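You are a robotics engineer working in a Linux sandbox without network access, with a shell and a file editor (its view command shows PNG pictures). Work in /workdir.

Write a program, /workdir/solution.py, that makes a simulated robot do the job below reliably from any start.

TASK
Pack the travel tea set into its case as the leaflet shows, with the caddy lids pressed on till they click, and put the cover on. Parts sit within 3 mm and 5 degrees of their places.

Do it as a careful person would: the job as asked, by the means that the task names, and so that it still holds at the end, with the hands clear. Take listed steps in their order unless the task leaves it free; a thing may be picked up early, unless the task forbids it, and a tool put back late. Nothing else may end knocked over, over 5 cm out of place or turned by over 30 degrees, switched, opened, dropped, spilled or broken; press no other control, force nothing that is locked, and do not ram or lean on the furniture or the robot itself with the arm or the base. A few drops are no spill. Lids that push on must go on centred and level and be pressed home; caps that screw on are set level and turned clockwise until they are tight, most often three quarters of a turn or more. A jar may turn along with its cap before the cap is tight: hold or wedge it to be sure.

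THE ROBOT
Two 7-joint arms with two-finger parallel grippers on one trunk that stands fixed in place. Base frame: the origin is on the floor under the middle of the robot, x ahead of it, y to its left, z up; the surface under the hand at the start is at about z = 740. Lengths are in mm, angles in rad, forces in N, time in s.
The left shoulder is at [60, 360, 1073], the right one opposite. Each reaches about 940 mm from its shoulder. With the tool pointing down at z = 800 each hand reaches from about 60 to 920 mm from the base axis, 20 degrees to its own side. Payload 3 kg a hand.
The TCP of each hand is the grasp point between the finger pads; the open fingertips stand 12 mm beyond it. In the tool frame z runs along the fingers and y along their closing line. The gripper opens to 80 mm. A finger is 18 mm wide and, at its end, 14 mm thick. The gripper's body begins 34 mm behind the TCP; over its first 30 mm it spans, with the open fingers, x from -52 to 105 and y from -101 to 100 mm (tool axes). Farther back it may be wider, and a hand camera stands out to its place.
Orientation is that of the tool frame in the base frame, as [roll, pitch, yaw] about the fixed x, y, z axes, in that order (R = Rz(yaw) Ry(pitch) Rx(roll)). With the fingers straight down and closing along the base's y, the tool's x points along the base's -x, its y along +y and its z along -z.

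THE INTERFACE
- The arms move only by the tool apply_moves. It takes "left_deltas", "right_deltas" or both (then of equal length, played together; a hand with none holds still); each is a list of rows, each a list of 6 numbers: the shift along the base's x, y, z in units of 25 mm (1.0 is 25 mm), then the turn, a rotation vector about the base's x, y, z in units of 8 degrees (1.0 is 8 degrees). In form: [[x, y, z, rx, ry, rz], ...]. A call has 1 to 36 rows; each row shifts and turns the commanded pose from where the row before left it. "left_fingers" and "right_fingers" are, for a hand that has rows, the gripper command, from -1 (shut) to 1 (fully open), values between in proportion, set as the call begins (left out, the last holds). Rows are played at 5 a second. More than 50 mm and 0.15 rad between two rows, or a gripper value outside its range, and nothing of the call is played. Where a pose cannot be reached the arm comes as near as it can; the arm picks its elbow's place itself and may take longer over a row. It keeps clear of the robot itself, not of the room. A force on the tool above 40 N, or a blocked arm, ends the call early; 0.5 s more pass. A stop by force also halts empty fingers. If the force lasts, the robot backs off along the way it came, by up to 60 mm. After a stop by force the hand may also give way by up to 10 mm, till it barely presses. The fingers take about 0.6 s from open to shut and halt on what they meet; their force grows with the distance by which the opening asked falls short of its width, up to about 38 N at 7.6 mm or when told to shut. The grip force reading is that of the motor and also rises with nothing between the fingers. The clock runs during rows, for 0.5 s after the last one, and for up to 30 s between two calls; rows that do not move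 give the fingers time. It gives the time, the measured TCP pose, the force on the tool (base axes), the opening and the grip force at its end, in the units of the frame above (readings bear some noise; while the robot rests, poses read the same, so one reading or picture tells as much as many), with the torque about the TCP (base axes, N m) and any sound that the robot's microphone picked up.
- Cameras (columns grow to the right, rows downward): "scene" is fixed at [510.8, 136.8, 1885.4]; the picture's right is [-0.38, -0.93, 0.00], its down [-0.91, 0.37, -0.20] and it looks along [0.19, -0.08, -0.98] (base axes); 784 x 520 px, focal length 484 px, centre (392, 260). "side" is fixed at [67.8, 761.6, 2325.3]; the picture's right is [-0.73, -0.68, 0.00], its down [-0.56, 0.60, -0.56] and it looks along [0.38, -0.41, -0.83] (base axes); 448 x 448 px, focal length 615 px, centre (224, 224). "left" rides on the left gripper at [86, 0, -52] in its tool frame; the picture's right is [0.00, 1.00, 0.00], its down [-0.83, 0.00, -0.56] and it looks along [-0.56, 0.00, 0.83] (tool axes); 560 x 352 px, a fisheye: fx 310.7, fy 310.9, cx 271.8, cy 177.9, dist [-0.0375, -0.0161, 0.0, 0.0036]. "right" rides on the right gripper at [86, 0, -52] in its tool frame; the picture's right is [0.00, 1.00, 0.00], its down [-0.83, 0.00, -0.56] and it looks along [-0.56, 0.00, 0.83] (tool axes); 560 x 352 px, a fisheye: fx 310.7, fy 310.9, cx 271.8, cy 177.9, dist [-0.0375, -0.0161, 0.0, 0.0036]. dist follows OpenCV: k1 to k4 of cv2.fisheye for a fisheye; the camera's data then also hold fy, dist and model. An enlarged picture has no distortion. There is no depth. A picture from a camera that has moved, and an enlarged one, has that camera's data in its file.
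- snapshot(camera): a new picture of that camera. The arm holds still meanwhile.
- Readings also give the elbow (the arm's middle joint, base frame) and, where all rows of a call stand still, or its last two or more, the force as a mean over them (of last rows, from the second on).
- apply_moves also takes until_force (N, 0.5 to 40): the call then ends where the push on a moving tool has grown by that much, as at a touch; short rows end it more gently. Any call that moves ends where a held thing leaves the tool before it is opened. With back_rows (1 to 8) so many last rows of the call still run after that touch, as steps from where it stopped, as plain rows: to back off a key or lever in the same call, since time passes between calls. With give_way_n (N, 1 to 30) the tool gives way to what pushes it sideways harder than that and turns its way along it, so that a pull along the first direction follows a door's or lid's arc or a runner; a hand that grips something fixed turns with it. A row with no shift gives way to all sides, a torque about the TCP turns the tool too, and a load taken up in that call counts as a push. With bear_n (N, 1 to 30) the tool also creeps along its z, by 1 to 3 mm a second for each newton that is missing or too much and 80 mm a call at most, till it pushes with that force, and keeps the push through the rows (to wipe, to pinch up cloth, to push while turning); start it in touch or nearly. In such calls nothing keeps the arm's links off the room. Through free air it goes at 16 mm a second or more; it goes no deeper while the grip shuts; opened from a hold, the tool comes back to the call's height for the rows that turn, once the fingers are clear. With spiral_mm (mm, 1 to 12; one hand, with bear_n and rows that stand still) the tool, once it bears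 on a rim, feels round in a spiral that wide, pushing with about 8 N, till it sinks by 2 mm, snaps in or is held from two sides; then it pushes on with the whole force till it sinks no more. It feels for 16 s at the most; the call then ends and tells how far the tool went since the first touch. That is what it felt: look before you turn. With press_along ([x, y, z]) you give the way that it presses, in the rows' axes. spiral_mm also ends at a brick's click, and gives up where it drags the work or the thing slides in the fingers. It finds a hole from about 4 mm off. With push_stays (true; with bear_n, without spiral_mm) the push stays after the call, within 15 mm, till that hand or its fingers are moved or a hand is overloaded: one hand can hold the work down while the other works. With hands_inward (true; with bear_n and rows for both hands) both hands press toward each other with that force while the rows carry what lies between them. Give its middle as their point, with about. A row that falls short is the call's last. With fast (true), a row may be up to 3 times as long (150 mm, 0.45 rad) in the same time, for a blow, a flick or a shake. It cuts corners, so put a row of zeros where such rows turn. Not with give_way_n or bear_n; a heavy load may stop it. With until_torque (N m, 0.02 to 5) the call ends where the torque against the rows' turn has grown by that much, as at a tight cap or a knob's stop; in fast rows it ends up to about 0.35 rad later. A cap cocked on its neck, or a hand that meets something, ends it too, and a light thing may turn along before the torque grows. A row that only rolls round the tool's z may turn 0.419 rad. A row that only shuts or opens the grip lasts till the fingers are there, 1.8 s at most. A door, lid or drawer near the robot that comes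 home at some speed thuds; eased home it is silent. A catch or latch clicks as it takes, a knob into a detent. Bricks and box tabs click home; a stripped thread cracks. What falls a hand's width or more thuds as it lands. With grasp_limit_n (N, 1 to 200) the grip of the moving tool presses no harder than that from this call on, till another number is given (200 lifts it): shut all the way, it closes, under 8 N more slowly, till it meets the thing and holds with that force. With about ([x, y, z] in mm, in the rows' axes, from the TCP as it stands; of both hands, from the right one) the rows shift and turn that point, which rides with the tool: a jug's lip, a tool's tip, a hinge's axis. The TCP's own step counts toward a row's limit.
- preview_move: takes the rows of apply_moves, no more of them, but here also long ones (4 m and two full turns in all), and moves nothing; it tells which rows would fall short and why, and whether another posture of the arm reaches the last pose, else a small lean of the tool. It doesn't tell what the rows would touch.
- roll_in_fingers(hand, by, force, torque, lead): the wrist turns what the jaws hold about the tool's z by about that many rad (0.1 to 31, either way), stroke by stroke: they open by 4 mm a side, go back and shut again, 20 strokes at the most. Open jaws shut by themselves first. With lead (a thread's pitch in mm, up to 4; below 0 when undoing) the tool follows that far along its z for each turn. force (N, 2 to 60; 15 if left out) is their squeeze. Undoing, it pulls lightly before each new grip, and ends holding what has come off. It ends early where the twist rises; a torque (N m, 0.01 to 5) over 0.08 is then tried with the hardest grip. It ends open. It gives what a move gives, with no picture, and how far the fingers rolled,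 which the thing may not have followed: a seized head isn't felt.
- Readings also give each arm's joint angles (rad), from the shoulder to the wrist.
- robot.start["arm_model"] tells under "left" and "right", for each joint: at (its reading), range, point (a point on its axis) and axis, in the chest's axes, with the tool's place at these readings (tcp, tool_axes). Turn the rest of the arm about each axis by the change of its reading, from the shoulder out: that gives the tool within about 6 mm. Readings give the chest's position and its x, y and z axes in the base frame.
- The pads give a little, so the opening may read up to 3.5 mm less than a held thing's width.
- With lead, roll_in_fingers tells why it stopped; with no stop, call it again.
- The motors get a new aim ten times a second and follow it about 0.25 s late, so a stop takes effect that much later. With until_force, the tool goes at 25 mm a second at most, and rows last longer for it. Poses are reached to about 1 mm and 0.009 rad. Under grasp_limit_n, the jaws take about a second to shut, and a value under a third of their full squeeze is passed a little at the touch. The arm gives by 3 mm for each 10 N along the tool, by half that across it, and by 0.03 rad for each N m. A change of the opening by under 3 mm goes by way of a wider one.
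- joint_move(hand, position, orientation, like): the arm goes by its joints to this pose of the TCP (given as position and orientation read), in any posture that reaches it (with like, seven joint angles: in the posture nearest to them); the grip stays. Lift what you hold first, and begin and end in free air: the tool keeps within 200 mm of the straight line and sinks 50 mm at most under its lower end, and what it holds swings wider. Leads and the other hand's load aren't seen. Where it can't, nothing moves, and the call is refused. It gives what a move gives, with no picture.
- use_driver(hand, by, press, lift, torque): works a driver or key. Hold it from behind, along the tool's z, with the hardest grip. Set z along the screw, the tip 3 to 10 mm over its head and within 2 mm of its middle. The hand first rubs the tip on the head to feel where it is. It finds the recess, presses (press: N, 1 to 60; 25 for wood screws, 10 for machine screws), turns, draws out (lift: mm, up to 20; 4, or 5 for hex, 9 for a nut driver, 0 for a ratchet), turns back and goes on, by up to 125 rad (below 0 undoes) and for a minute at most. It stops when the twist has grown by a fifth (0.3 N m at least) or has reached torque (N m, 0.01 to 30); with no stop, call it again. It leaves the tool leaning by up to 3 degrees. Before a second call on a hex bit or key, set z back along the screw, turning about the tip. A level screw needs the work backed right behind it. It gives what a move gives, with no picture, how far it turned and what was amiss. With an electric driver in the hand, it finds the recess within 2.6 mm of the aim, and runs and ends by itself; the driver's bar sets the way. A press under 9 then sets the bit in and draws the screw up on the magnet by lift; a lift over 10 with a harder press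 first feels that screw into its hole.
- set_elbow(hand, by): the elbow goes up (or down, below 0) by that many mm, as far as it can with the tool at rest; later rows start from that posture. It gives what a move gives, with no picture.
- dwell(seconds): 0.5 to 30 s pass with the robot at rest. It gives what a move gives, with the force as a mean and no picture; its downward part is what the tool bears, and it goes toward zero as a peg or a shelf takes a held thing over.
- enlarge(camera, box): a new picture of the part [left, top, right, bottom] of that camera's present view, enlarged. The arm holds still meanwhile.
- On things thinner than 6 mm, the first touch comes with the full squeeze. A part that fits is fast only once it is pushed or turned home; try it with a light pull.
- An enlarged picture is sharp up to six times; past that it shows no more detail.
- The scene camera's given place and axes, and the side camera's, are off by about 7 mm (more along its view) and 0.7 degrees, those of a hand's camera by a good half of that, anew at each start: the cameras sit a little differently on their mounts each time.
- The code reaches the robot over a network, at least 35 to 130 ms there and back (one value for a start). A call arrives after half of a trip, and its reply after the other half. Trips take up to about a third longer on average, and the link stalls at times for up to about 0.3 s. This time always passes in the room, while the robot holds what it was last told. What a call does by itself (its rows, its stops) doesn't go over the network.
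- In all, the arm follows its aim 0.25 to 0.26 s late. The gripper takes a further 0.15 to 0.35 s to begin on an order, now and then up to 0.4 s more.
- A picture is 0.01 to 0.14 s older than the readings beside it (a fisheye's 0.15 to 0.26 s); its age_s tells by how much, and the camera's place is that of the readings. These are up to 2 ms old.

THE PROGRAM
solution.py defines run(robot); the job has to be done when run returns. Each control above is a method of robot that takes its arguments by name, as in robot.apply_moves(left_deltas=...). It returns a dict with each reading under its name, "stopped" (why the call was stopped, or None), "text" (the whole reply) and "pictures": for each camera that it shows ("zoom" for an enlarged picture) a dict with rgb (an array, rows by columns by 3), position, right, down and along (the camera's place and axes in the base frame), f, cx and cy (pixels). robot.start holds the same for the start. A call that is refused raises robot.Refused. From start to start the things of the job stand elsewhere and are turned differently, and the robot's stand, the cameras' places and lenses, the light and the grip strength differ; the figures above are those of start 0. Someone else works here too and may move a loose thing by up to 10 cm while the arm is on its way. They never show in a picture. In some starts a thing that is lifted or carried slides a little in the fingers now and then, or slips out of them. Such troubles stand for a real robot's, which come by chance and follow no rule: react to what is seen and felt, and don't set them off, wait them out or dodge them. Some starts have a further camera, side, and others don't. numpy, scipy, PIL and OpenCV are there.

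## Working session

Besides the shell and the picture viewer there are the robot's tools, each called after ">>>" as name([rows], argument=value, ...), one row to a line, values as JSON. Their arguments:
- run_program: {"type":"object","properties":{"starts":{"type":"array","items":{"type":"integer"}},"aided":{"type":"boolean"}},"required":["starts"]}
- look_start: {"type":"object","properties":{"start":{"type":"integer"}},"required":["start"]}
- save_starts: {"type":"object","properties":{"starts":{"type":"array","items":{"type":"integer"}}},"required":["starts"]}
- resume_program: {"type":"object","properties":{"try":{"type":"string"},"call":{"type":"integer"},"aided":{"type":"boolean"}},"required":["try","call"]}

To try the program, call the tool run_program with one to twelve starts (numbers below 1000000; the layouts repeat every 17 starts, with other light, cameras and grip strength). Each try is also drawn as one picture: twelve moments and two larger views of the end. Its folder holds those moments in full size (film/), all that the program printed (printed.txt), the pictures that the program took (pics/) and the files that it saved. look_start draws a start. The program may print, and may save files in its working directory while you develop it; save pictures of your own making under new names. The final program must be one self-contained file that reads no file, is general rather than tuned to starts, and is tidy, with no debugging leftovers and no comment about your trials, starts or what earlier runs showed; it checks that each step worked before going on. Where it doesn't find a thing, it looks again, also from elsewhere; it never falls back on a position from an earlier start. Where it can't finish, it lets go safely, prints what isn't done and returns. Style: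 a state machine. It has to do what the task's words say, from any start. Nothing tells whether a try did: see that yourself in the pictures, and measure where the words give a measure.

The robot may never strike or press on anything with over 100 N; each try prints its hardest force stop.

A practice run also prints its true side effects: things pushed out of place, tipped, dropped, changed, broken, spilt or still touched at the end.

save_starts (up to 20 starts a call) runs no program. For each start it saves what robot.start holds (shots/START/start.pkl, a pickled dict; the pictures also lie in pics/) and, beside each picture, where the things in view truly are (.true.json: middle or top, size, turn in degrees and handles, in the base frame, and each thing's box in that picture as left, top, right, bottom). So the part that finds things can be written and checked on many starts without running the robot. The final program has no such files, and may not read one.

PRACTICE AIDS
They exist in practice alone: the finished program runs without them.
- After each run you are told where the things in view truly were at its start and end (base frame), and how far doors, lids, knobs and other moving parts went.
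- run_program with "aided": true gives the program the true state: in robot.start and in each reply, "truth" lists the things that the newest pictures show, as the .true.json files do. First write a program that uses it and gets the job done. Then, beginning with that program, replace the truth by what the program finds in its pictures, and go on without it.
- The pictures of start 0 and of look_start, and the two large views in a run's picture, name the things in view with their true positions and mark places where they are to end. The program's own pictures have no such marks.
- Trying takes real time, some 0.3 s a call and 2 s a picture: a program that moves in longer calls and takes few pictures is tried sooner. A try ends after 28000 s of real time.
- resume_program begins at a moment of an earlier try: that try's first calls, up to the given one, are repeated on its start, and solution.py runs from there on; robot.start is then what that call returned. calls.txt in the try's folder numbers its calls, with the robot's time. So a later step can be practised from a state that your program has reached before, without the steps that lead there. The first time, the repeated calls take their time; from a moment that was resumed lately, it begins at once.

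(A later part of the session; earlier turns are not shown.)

>>> run_program(starts=[157,158,159,160,161,162,163,164,165,166])

```text
start 157: the program ran to its end; ended at 993 s after 383 calls; force stops 0; side effects: none; picture: runs/032_start157/film.png
truly, at the start (base frame, mm): tea case middle [785.0, -56.0, 758.0], turned -86.0 degrees; small teapot middle [922.0, -284.0, 765.0], turned -73.0 degrees; tall infuser middle [911.0, -405.0, 761.0], turned -117.0 degrees; small teapot lid middle [721.0, -254.0, 753.0], turned -77.0 degrees; tea pitcher middle [797.0, -353.0, 769.0], turned -95.0 degrees; shallow strainer middle [817.0, -497.0, 753.0], turned -61.0 degrees; tasting cup middle [628.0, 98.0, 756.0], turned -93.0 degrees; tasting cup middle [687.0, 192.0, 756.0], turned -84.0 degrees; tasting cup middle [675.0, 303.0, 756.0], turned -86.0 degrees; tasting cup middle [767.0, 167.0, 756.0], turned -97.0 degrees; tasting cup middle [771.0, 262.0, 756.0], turned -86.0 degrees; tasting cup middle [753.0, 353.0, 756.0], turned -76.0 degrees; red tea caddy middle [638.0, -214.0, 769.0], turned -100.0 degrees; blue tea caddy middle [716.0, -367.0, 769.0], turned -95.0 degrees; tea scoop middle [694.0, -484.0, 749.0], turned -9.0 degrees; case cover middle [925.0, 250.0, 799.0], turned -90.0 degrees
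truly, at the end (base frame, mm): tea case middle [785.0, -56.0, 758.0], turned -86.0 degrees; small teapot middle [922.0, -284.0, 765.0], turned -73.0 degrees; tall infuser middle [911.0, -405.0, 761.0], turned -117.0 degrees; small teapot lid middle [722.0, -254.0, 753.0], turned -78.0 degrees; tea pitcher middle [797.0, -353.0, 769.0], turned -95.0 degrees; shallow strainer middle [817.0, -497.0, 753.0], turned -61.0 degrees; tasting cup middle [628.0, 98.0, 756.0], turned -93.0 degrees; tasting cup middle [687.0, 192.0, 756.0], turned -84.0 degrees; tasting cup middle [675.0, 303.0, 756.0], turned -86.0 degrees; tasting cup middle [767.0, 167.0, 756.0], turned -97.0 degrees; tasting cup middle [771.0, 262.0, 756.0], turned -86.0 degrees; tasting cup middle [753.0, 353.0, 756.0], turned -76.0 degrees; red tea caddy middle [842.0, -155.0, 787.0], turned -104.0 degrees; blue tea caddy middle [742.0, -162.0, 787.0], turned -72.0 degrees; tea scoop middle [694.0, -484.0, 749.0], turned -9.0 degrees; case cover middle [925.0, 250.0, 799.0], turned -90.0 degrees

start 158: the program ran to its end; ended at 803 s after 285 calls; force stops 0; side effects: none; picture: runs/032_start158/film.png
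truly, at the start (base frame, mm): tea case middle [771.0, -59.0, 758.0], turned -82.0 degrees; small teapot middle [950.0, -256.0, 765.0], turned -72.0 degrees; tall infuser middle [945.0, -415.0, 761.0], turned -71.0 degrees; small teapot lid middle [796.0, -273.0, 753.0], turned -89.0 degrees; tea pitcher middle [833.0, -365.0, 769.0], turned -111.0 degrees; shallow strainer middle [819.0, -460.0, 753.0], turned -61.0 degrees; tasting cup middle [640.0, 171.0, 756.0], turned -98.0 degrees; tasting cup middle [701.0, 247.0, 756.0], turned -87.0 degrees; tasting cup middle [626.0, 365.0, 756.0], turned -83.0 degrees; tasting cup middle [748.0, 167.0, 756.0], turned -106.0 degrees; tasting cup middle [771.0, 246.0, 756.0], turned -90.0 degrees; tasting cup middle [740.0, 346.0, 756.0], turned -65.0 degrees; red tea caddy middle [710.0, -275.0, 769.0], turned -90.0 degrees; blue tea caddy middle [744.0, -362.0, 769.0], turned -106.0 degrees; tea scoop middle [680.0, -469.0, 749.0], turned -21.0 degrees; case cover middle [912.0, 259.0, 799.0], turned -89.0 degrees
truly, at the end (base frame, mm): tea case middle [771.0, -59.0, 758.0], turned -82.0 degrees; small teapot middle [950.0, -256.0, 765.0], turned -72.0 degrees; tall infuser middle [945.0, -415.0, 761.0], turned -71.0 degrees; small teapot lid middle [796.0, -273.0, 753.0], turned -89.0 degrees; tea pitcher middle [833.0, -365.0, 769.0], turned -111.0 degrees; shallow strainer middle [819.0, -460.0, 753.0], turned -61.0 degrees; tasting cup middle [640.0, 171.0, 756.0], turned -98.0 degrees; tasting cup middle [701.0, 247.0, 756.0], turned -87.0 degrees; tasting cup middle [626.0, 365.0, 756.0], turned -83.0 degrees; tasting cup middle [748.0, 167.0, 756.0], turned -106.0 degrees; tasting cup middle [771.0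, 246.0, 756.0], turned -90.0 degrees; tasting cup middle [740.0, 346.0, 756.0], turned -65.0 degrees; red tea caddy middle [834.0, -154.0, 787.0], turned -83.0 degrees; blue tea caddy middle [736.0, -167.0, 787.0], turned -91.0 degrees; tea scoop middle [680.0, -469.0, 749.0], turned -21.0 degrees; case cover middle [912.0, 259.0, 799.0], turned -89.0 degrees

start 159: the program ran to its end; ended at 1045 s after 391 calls; force stops 0; side effects: none; picture: runs/032_start159/film.png
truly, at the start (base frame, mm): tea case middle [752.0, -69.0, 758.0], turned -95.0 degrees; small teapot middle [911.0, -231.0, 765.0], turned -95.0 degrees; tall infuser middle [920.0, -341.0, 761.0], turned -87.0 degrees; small teapot lid middle [827.0, -272.0, 753.0], turned -82.0 degrees; tea pitcher middle [815.0, -349.0, 769.0], turned -93.0 degrees; shallow strainer middle [872.0, -440.0, 753.0], turned -80.0 degrees; tasting cup middle [699.0, 165.0, 756.0], turned -87.0 degrees; tasting cup middle [647.0, 246.0, 756.0], turned -98.0 degrees; tasting cup middle [682.0, 332.0, 756.0], turned -74.0 degrees; tasting cup middle [780.0, 134.0, 756.0], turned -89.0 degrees; tasting cup middle [763.0, 243.0, 756.0], turned -87.0 degrees; tasting cup middle [767.0, 361.0, 756.0], turned -87.0 degrees; red tea caddy middle [753.0, -277.0, 769.0], turned -87.0 degrees; blue tea caddy middle [724.0, -368.0, 769.0], turned -102.0 degrees; tea scoop middle [663.0, -473.0, 749.0], turned 33.0 degrees; case cover middle [925.0, 250.0, 799.0], turned -90.0 degrees
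truly, at the end (base frame, mm): tea case middle [697.0, -60.0, 758.0], turned -93.0 degrees; small teapot middle [911.0, -231.0, 765.0], turned -95.0 degrees; tall infuser middle [920.0, -341.0, 761.0], turned -87.0 degrees; small teapot lid middle [827.0, -272.0, 753.0], turned -82.0 degrees; tea pitcher middle [815.0, -349.0, 769.0], turned -93.0 degrees; shallow strainer middle [872.0, -440.0, 753.0], turned -80.0 degrees; tasting cup middle [699.0, 165.0, 756.0], turned -87.0 degrees; tasting cup middle [647.0, 246.0, 756.0], turned -98.0 degrees; tasting cup middle [682.0, 332.0, 756.0], turned -74.0 degrees; tasting cup middle [780.0, 134.0, 756.0], turned -89.0 degrees; tasting cup middle [763.0, 243.0, 756.0], turned -87.0 degrees; tasting cup middle [767.0, 361.0, 756.0], turned -87.0 degrees; red tea caddy middle [742.0, -165.0, 787.0], turned -75.0 degrees; blue tea caddy middle [640.0, -158.0, 787.0], turned -82.0 degrees; tea scoop middle [663.0, -473.0, 749.0], turned 33.0 degrees; case cover middle [925.0, 250.0, 799.0], turned -90.0 degrees
(v.data, rgb=cv2.imencode(".png", v.data["rgb"])[1]), self.mounts["scene"]), open(f"p{_D['n']:03d}.pkl", "wb")); return v
  File "solution.py", line 1276, in panorama
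    data = self._enlarge("scene", corner, corner + tile)
  File "solution.py", line 1247, in _enlarge
    return self.call("enlarge", camera=camera, box=np.r_[low, high].round(1).tolist())["pictures"]["zoom"]
           ~~~~~~~~~^^^^^^^^^^^^^^^^^^^^^^^^^^^^^^^^^^^^^^^^^^^^^^^^^^^^^^^^^^^^^^^^^^
  File "solution.py", line 2316, in _c
    if _time.time() - _T0 > _D.get("cap", 95) * 60: raise SystemError("DEV TIME CAP")
                                                    ^^^^^^^^^^^^^^^^^^^^^^^^^^^^^^^^^
SystemError: DEV TIME CAP

start 160: the program ran to its end; ended at 1049 s after 369 calls; force stops 0; side effects: none; picture: runs/032_start160/film.png
truly, at the start (base frame, mm): tea case middle [774.0, -58.0, 758.0], turned -98.0 degrees; small teapot middle [922.0, -302.0, 765.0], turned -82.0 degrees; tall infuser middle [941.0, -447.0, 761.0], turned -124.0 degrees; small teapot lid middle [837.0, -279.0, 753.0], turned -95.0 degrees; tea pitcher middle [813.0, -371.0, 769.0], turned -107.0 degrees; shallow strainer middle [833.0, -469.0, 753.0], turned -112.0 degrees; tasting cup middle [661.0, 155.0, 756.0], turned -81.0 degrees; tasting cup middle [667.0, 241.0, 756.0], turned -78.0 degrees; tasting cup middle [634.0, 348.0, 756.0], turned -74.0 degrees; tasting cup middle [744.0, 161.0, 756.0], turned -100.0 degrees; tasting cup middle [771.0, 242.0, 756.0], turned -87.0 degrees; tasting cup middle [756.0, 354.0, 756.0], turned -82.0 degrees; red tea caddy middle [622.0, -191.0, 769.0], turned -85.0 degrees; blue tea caddy middle [758.0, -297.0, 769.0], turned -79.0 degrees; tea scoop middle [678.0, -452.0, 749.0], turned 9.0 degrees; case cover middle [918.0, 271.0, 799.0], turned -90.0 degrees
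truly, at the end (base frame, mm): tea case middle [774.0, -58.0, 758.0], turned -98.0 degrees; small teapot middle [922.0, -302.0, 765.0], turned -82.0 degrees; tall infuser middle [941.0, -447.0, 761.0], turned -124.0 degrees; small teapot lid middle [837.0, -279.0, 753.0], turned -95.0 degrees; tea pitcher middle [813.0, -371.0, 769.0], turned -107.0 degrees; shallow strainer middle [833.0, -469.0, 753.0], turned -112.0 degrees; tasting cup middle [661.0, 155.0, 756.0], turned -81.0 degrees; tasting cup middle [667.0, 241.0, 756.0], turned -78.0 degrees; tasting cup middle [634.0, 348.0, 756.0], turned -74.0 degrees; tasting cup middle [744.0, 161.0, 756.0], turned -100.0 degrees; tasting cup middle [771.0, 242.0, 756.0], turned -87.0 degrees; tasting cup middle [756.0, 354.0, 756.0], turned -82.0 degrees; red tea caddy middle [811.0, -166.0, 787.0], turned -86.0 degrees; blue tea caddy middle [711.0, -155.0, 787.0], turned -63.0 degrees; tea scoop middle [678.0, -452.0, 749.0], turned 9.0 degrees; case cover middle [918.0, 271.0, 799.0], turned -90.0 degrees
y
    stopped = self.apply([difference(b, a) / ROW_UNITS for a, b in zip(leg, leg[1:])], **options)["stopped"]
              ~~~~~~~~~~^^^^^^^^^^^^^^^^^^^^^^^^^^^^^^^^^^^^^^^^^^^^^^^^^^^^^^^^^^^^^^^^^^^^^^^^^
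  File "solution.py", line 1145, in apply
    return self.rig.call("apply_moves", **{f"{self.name}_deltas": np.round(rows, 5).tolist()}, **options)
           ~~~~~~~~~~~~~^^^^^^^^^^^^^^^^^^^^^^^^^^^^^^^^^^^^^^^^^^^^^^^^^^^^^^^^^^^^^^^^^^^^^^^^^^^^^^^^^
  File "solution.py", line 2316, in _c
    if _time.time() - _T0 > _D.get("cap", 95) * 60: raise SystemError("DEV TIME CAP")
                                                    ^^^^^^^^^^^^^^^^^^^^^^^^^^^^^^^^^
SystemError: DEV TIME CAP

start 161: the program ran to its end; ended at 1062 s after 405 calls; force stops 0; side effects: tset tinlid1 on the floor; picture: runs/032_start161/film.png
truly, at the start (base frame, mm): tea case middle [715.0, -61.0, 758.0], turned -86.0 degrees; small teapot middle [929.0, -281.0, 765.0], turned -74.0 degrees; tall infuser middle [939.0, -466.0, 761.0], turned -116.0 degrees; small teapot lid middle [813.0, -254.0, 753.0], turned -90.0 degrees; tea pitcher middle [817.0, -346.0, 769.0], turned -75.0 degrees; shallow strainer middle [838.0, -444.0, 753.0], turned -106.0 degrees; tasting cup middle [647.0, 145.0, 756.0], turned -89.0 degrees; tasting cup middle [675.0, 244.0, 756.0], turned -78.0 degrees; tasting cup middle [630.0, 350.0, 756.0], turned -100.0 degrees; tasting cup middle [731.0, 156.0, 756.0], turned -79.0 degrees; tasting cup middle [752.0, 242.0, 756.0], turned -90.0 degrees; tasting cup middle [733.0, 335.0, 756.0], turned -106.0 degrees; red tea caddy middle [739.0, -282.0, 769.0], turned -98.0 degrees; blue tea caddy middle [744.0, -387.0, 769.0], turned -89.0 degrees; tea scoop middle [681.0, -474.0, 749.0], turned 38.0 degrees; case cover middle [912.0, 257.0, 799.0], turned -89.0 degrees
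truly, at the end (base frame, mm): tea case middle [715.0, -61.0, 758.0], turned -86.0 degrees; small teapot middle [929.0, -281.0, 765.0], turned -74.0 degrees; tall infuser middle [939.0, -466.0, 761.0], turned -116.0 degrees; small teapot lid middle [813.0, -254.0, 753.0], turned -90.0 degrees; tea pitcher middle [817.0, -346.0, 769.0], turned -75.0 degrees; shallow strainer middle [838.0, -444.0, 753.0], turned -106.0 degrees; tasting cup middle [647.0, 145.0, 756.0], turned -89.0 degrees; tasting cup middle [675.0, 244.0, 756.0], turned -78.0 degrees; tasting cup middle [630.0, 350.0, 756.0], turned -100.0 degrees; tasting cup middle [731.0, 156.0, 756.0], turned -79.0 degrees; tasting cup middle [752.0, 242.0, 756.0], turned -90.0 degrees; tasting cup middle [733.0, 335.0, 756.0], turned -106.0 degrees; red tea caddy middle [773.0, -161.0, 787.0], turned -86.0 degrees; blue tea caddy middle [674.0, -168.0, 787.0], turned -70.0 degrees; tea scoop middle [681.0, -474.0, 749.0], turned 38.0 degrees; case cover middle [912.0, 257.0, 799.0], turned -89.0 degrees
nts(self.ready)
    ~~~~~~~~~~~~~~^^^^^^^^^^^^
  File "solution.py", line 1178, in by_joints
    self.rig.call("joint_move", hand=self.name, position=pose[:3, 3].tolist(), like=ELBOW_UP,
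    ~~~~~~~~~~~~~^^^^^^^^^^^^^^^^^^^^^^^^^^^^^^^^^^^^^^^^^^^^^^^^^^^^^^^^^^^^^^^^^^^^^^^^^^^^
                  orientation=Rotation.from_matrix(pose[:3, :3]).as_euler("xyz").tolist())
                  ^^^^^^^^^^^^^^^^^^^^^^^^^^^^^^^^^^^^^^^^^^^^^^^^^^^^^^^^^^^^^^^^^^^^^^^^
  File "solution.py", line 2316, in _c
    if _time.time() - _T0 > _D.get("cap", 95) * 60: raise SystemError("DEV TIME CAP")
                                                    ^^^^^^^^^^^^^^^^^^^^^^^^^^^^^^^^^
SystemError: DEV TIME CAP

start 162: the program ran to its end; ended at 1047 s after 381 calls; force stops 0; side effects: none; picture: runs/032_start162/film.png
truly, at the start (base frame, mm): tea case middle [751.0, -62.0, 758.0], turned -84.0 degrees; small teapot middle [923.0, -284.0, 765.0], turned -101.0 degrees; tall infuser middle [920.0, -443.0, 761.0], turned -74.0 degrees; small teapot lid middle [825.0, -260.0, 753.0], turned -76.0 degrees; tea pitcher middle [814.0, -380.0, 769.0], turned -104.0 degrees; shallow strainer middle [809.0, -501.0, 753.0], turned -78.0 degrees; tasting cup middle [671.0, 146.0, 756.0], turned -75.0 degrees; tasting cup middle [645.0, 231.0, 756.0], turned -73.0 degrees; tasting cup middle [696.0, 330.0, 756.0], turned -76.0 degrees; tasting cup middle [765.0, 162.0, 756.0], turned -93.0 degrees; tasting cup middle [727.0, 246.0, 756.0], turned -88.0 degrees; tasting cup middle [778.0, 373.0, 756.0], turned -99.0 degrees; red tea caddy middle [748.0, -275.0, 769.0], turned -89.0 degrees; blue tea caddy middle [723.0, -363.0, 769.0], turned -83.0 degrees; tea scoop middle [670.0, -459.0, 749.0], turned -20.0 degrees; case cover middle [925.0, 250.0, 799.0], turned -90.0 degrees
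truly, at the end (base frame, mm): tea case middle [751.0, -62.0, 758.0], turned -84.0 degrees; small teapot middle [923.0, -284.0, 765.0], turned -101.0 degrees; tall infuser middle [920.0, -443.0, 761.0], turned -74.0 degrees; small teapot lid middle [825.0, -260.0, 753.0], turned -76.0 degrees; tea pitcher middle [814.0, -380.0, 769.0], turned -104.0 degrees; shallow strainer middle [809.0, -501.0, 753.0], turned -78.0 degrees; tasting cup middle [671.0, 146.0, 756.0], turned -75.0 degrees; tasting cup middle [645.0, 231.0, 756.0], turned -73.0 degrees; tasting cup middle [696.0, 330.0, 756.0], turned -76.0 degrees; tasting cup middle [765.0, 162.0, 756.0], turned -93.0 degrees; tasting cup middle [727.0, 246.0, 756.0], turned -88.0 degrees; tasting cup middle [778.0, 373.0, 756.0], turned -99.0 degrees; red tea caddy middle [811.0, -159.0, 787.0], turned -83.0 degrees; blue tea caddy middle [711.0, -169.0, 787.0], turned -70.0 degrees; tea scoop middle [670.0, -459.0, 749.0], turned -20.0 degrees; case cover middle [925.0, 250.0, 799.0], turned -90.0 degrees
y
    stopped = self.apply([difference(b, a) / ROW_UNITS for a, b in zip(leg, leg[1:])], **options)["stopped"]
              ~~~~~~~~~~^^^^^^^^^^^^^^^^^^^^^^^^^^^^^^^^^^^^^^^^^^^^^^^^^^^^^^^^^^^^^^^^^^^^^^^^^
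  File "solution.py", line 1145, in apply
    return self.rig.call("apply_moves", **{f"{self.name}_deltas": np.round(rows, 5).tolist()}, **options)
           ~~~~~~~~~~~~~^^^^^^^^^^^^^^^^^^^^^^^^^^^^^^^^^^^^^^^^^^^^^^^^^^^^^^^^^^^^^^^^^^^^^^^^^^^^^^^^^
  File "solution.py", line 2316, in _c
    if _time.time() - _T0 > _D.get("cap", 95) * 60: raise SystemError("DEV TIME CAP")
                                                    ^^^^^^^^^^^^^^^^^^^^^^^^^^^^^^^^^
SystemError: DEV TIME CAP

start 163: the program ran to its end; ended at 652 s after 224 calls; force stops 0; side effects: none; picture: runs/032_start163/film.png
truly, at the start (base frame, mm): tea case middle [783.0, -74.0, 758.0], turned -91.0 degrees; small teapot middle [922.0, -313.0, 765.0], turned -70.0 degrees; tall infuser middle [901.0, -438.0, 761.0], turned -86.0 degrees; small teapot lid middle [825.0, -260.0, 753.0], turned -90.0 degrees; tea pitcher middle [813.0, -342.0, 769.0], turned -61.0 degrees; shallow strainer middle [815.0, -473.0, 753.0], turned -105.0 degrees; tasting cup middle [624.0, 105.0, 756.0], turned -90.0 degrees; tasting cup middle [659.0, 204.0, 756.0], turned -120.0 degrees; tasting cup middle [683.0, 336.0, 756.0], turned -63.0 degrees; tasting cup middle [742.0, 152.0, 756.0], turned -85.0 degrees; tasting cup middle [761.0, 245.0, 756.0], turned -105.0 degrees; tasting cup middle [767.0, 358.0, 756.0], turned -78.0 degrees; red tea caddy middle [635.0, -205.0, 769.0], turned -94.0 degrees; blue tea caddy middle [718.0, -269.0, 769.0], turned -112.0 degrees; tea scoop middle [680.0, -475.0, 749.0], turned 26.0 degrees; case cover middle [913.0, 241.0, 799.0], turned -91.0 degrees
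truly, at the end (base frame, mm): tea case middle [783.0, -74.0, 758.0], turned -91.0 degrees; small teapot middle [922.0, -313.0, 765.0], turned -70.0 degrees; tall infuser middle [901.0, -438.0, 761.0], turned -86.0 degrees; small teapot lid middle [825.0, -260.0, 753.0], turned -90.0 degrees; tea pitcher middle [813.0, -342.0, 769.0], turned -61.0 degrees; shallow strainer middle [815.0, -473.0, 753.0], turned -105.0 degrees; tasting cup middle [624.0, 105.0, 756.0], turned -90.0 degrees; tasting cup middle [659.0, 204.0, 756.0], turned -120.0 degrees; tasting cup middle [683.0, 336.0, 756.0], turned -63.0 degrees; tasting cup middle [742.0, 152.0, 756.0], turned -85.0 degrees; tasting cup middle [761.0, 245.0, 756.0], turned -105.0 degrees; tasting cup middle [767.0, 358.0, 756.0], turned -78.0 degrees; red tea caddy middle [831.0, -178.0, 787.0], turned -95.0 degrees; blue tea caddy middle [731.0, -176.0, 787.0], turned -106.0 degrees; tea scoop middle [680.0, -475.0, 749.0], turned 26.0 degrees; case cover middle [913.0, 241.0, 799.0], turned -91.0 degrees

start 164: the program ran to its end; ended at 1006 s after 388 calls; force stops 0; side effects: none; picture: runs/032_start164/film.png
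truly, at the start (base frame, mm): tea case middle [763.0, -64.0, 758.0], turned -91.0 degrees; small teapot middle [948.0, -275.0, 765.0], turned -103.0 degrees; tall infuser middle [924.0, -434.0, 761.0], turned -83.0 degrees; small teapot lid middle [850.0, -279.0, 753.0], turned -113.0 degrees; tea pitcher middle [808.0, -368.0, 769.0], turned -115.0 degrees; shallow strainer middle [773.0, -506.0, 753.0], turned -79.0 degrees; tasting cup middle [669.0, 132.0, 756.0], turned -82.0 degrees; tasting cup middle [662.0, 224.0, 756.0], turned -110.0 degrees; tasting cup middle [662.0, 374.0, 756.0], turned -94.0 degrees; tasting cup middle [772.0, 148.0, 756.0], turned -105.0 degrees; tasting cup middle [766.0, 245.0, 756.0], turned -93.0 degrees; tasting cup middle [766.0, 375.0, 756.0], turned -77.0 degrees; red tea caddy middle [730.0, -269.0, 769.0], turned -98.0 degrees; blue tea caddy middle [725.0, -366.0, 769.0], turned -95.0 degrees; tea scoop middle [662.0, -476.0, 749.0], turned 27.0 degrees; case cover middle [925.0, 250.0, 799.0], turned -90.0 degrees
truly, at the end (base frame, mm): tea case middle [763.0, -64.0, 758.0], turned -91.0 degrees; small teapot middle [948.0, -275.0, 765.0], turned -103.0 degrees; tall infuser middle [924.0, -434.0, 761.0], turned -83.0 degrees; small teapot lid middle [850.0, -279.0, 753.0], turned -113.0 degrees; tea pitcher middle [808.0, -368.0, 769.0], turned -115.0 degrees; shallow strainer middle [773.0, -506.0, 753.0], turned -79.0 degrees; tasting cup middle [669.0, 132.0, 756.0], turned -82.0 degrees; tasting cup middle [662.0, 224.0, 756.0], turned -110.0 degrees; tasting cup middle [662.0, 374.0, 756.0], turned -94.0 degrees; tasting cup middle [772.0, 148.0, 756.0], turned -105.0 degrees; tasting cup middle [766.0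, 245.0, 756.0], turned -93.0 degrees; tasting cup middle [766.0, 375.0, 756.0], turned -77.0 degrees; red tea caddy middle [811.0, -169.0, 787.0], turned -92.0 degrees; blue tea caddy middle [710.0, -166.0, 787.0], turned -81.0 degrees; tea scoop middle [662.0, -476.0, 749.0], turned 27.0 degrees; case cover middle [925.0, 250.0, 799.0], turned -90.0 degrees

start 165: the program ran to its end; ended at 510 s after 161 calls; force stops 0; side effects: none; picture: runs/032_start165/film.png
truly, at the start (base frame, mm): tea case middle [759.0, -60.0, 758.0], turned -94.0 degrees; small teapot middle [941.0, -304.0, 765.0], turned -63.0 degrees; tall infuser middle [907.0, -450.0, 761.0], turned -80.0 degrees; small teapot lid middle [837.0, -249.0, 753.0], turned -94.0 degrees; tea pitcher middle [829.0, -346.0, 769.0], turned -115.0 degrees; shallow strainer middle [808.0, -464.0, 753.0], turned -75.0 degrees; tasting cup middle [652.0, 153.0, 756.0], turned -83.0 degrees; tasting cup middle [682.0, 260.0, 756.0], turned -92.0 degrees; tasting cup middle [649.0, 369.0, 756.0], turned -62.0 degrees; tasting cup middle [775.0, 165.0, 756.0], turned -107.0 degrees; tasting cup middle [774.0, 260.0, 756.0], turned -98.0 degrees; tasting cup middle [755.0, 339.0, 756.0], turned -101.0 degrees; red tea caddy middle [752.0, -251.0, 769.0], turned -87.0 degrees; blue tea caddy middle [721.0, -319.0, 769.0], turned -66.0 degrees; tea scoop middle [703.0, -453.0, 749.0], turned -1.0 degrees; case cover middle [925.0, 250.0, 799.0], turned -90.0 degrees
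truly, at the end (base frame, mm): tea case middle [759.0, -60.0, 758.0], turned -94.0 degrees; small teapot middle [941.0, -304.0, 765.0], turned -63.0 degrees; tall infuser middle [907.0, -450.0, 761.0], turned -80.0 degrees; small teapot lid middle [837.0, -249.0, 753.0], turned -94.0 degrees; tea pitcher middle [829.0, -346.0, 769.0], turned -115.0 degrees; shallow strainer middle [808.0, -464.0, 753.0], turned -75.0 degrees; tasting cup middle [652.0, 153.0, 756.0], turned -83.0 degrees; tasting cup middle [682.0, 260.0, 756.0], turned -92.0 degrees; tasting cup middle [649.0, 369.0, 756.0], turned -62.0 degrees; tasting cup middle [775.0, 165.0, 756.0], turned -107.0 degrees; tasting cup middle [774.0, 260.0, 756.0], turned -98.0 degrees; tasting cup middle [755.0, 339.0, 756.0], turned -101.0 degrees; red tea caddy middle [801.0, -165.0, 787.0], turned -84.0 degrees; blue tea caddy middle [701.0, -160.0, 787.0], turned -55.0 degrees; tea scoop middle [703.0, -453.0, 749.0], turned -1.0 degrees; case cover middle [925.0, 250.0, 799.0], turned -90.0 degrees

start 166: the program ran to its end; ended at 615 s after 214 calls; force stops 0; side effects: none; picture: runs/032_start166/film.png
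truly, at the start (base frame, mm): tea case middle [723.0, -63.0, 758.0], turned -82.0 degrees; small teapot middle [911.0, -251.0, 765.0], turned -83.0 degrees; tall infuser middle [936.0, -429.0, 761.0], turned -123.0 degrees; small teapot lid middle [827.0, -266.0, 753.0], turned -99.0 degrees; tea pitcher middle [802.0, -359.0, 769.0], turned -74.0 degrees; shallow strainer middle [809.0, -470.0, 753.0], turned -90.0 degrees; tasting cup middle [682.0, 165.0, 756.0], turned -64.0 degrees; tasting cup middle [661.0, 249.0, 756.0], turned -101.0 degrees; tasting cup middle [694.0, 370.0, 756.0], turned -73.0 degrees; tasting cup middle [763.0, 166.0, 756.0], turned -89.0 degrees; tasting cup middle [758.0, 248.0, 756.0], turned -95.0 degrees; tasting cup middle [785.0, 359.0, 756.0], turned -96.0 degrees; red tea caddy middle [744.0, -258.0, 769.0], turned -96.0 degrees; blue tea caddy middle [725.0, -352.0, 769.0], turned -98.0 degrees; tea scoop middle [709.0, -472.0, 749.0], turned 20.0 degrees; case cover middle [925.0, 250.0, 799.0], turned -90.0 degrees
truly, at the end (base frame, mm): tea case middle [777.0, -77.0, 758.0], turned -83.0 degrees; small teapot middle [911.0, -251.0, 765.0], turned -83.0 degrees; tall infuser middle [936.0, -429.0, 761.0], turned -123.0 degrees; small teapot lid middle [827.0, -266.0, 753.0], turned -99.0 degrees; tea pitcher middle [802.0, -359.0, 769.0], turned -74.0 degrees; shallow strainer middle [809.0, -470.0, 753.0], turned -90.0 degrees; tasting cup middle [682.0, 165.0, 756.0], turned -64.0 degrees; tasting cup middle [661.0, 249.0, 756.0], turned -101.0 degrees; tasting cup middle [694.0, 370.0, 756.0], turned -73.0 degrees; tasting cup middle [763.0, 166.0, 756.0], turned -89.0 degrees; tasting cup middle [758.0, 248.0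, 756.0], turned -95.0 degrees; tasting cup middle [785.0, 359.0, 756.0], turned -96.0 degrees; red tea caddy middle [839.0, -175.0, 787.0], turned -119.0 degrees; blue tea caddy middle [739.0, -186.0, 787.0], turned -84.0 degrees; tea scoop middle [709.0, -472.0, 749.0], turned 20.0 degrees; case cover middle [925.0, 250.0, 799.0], turned -90.0 degrees
```

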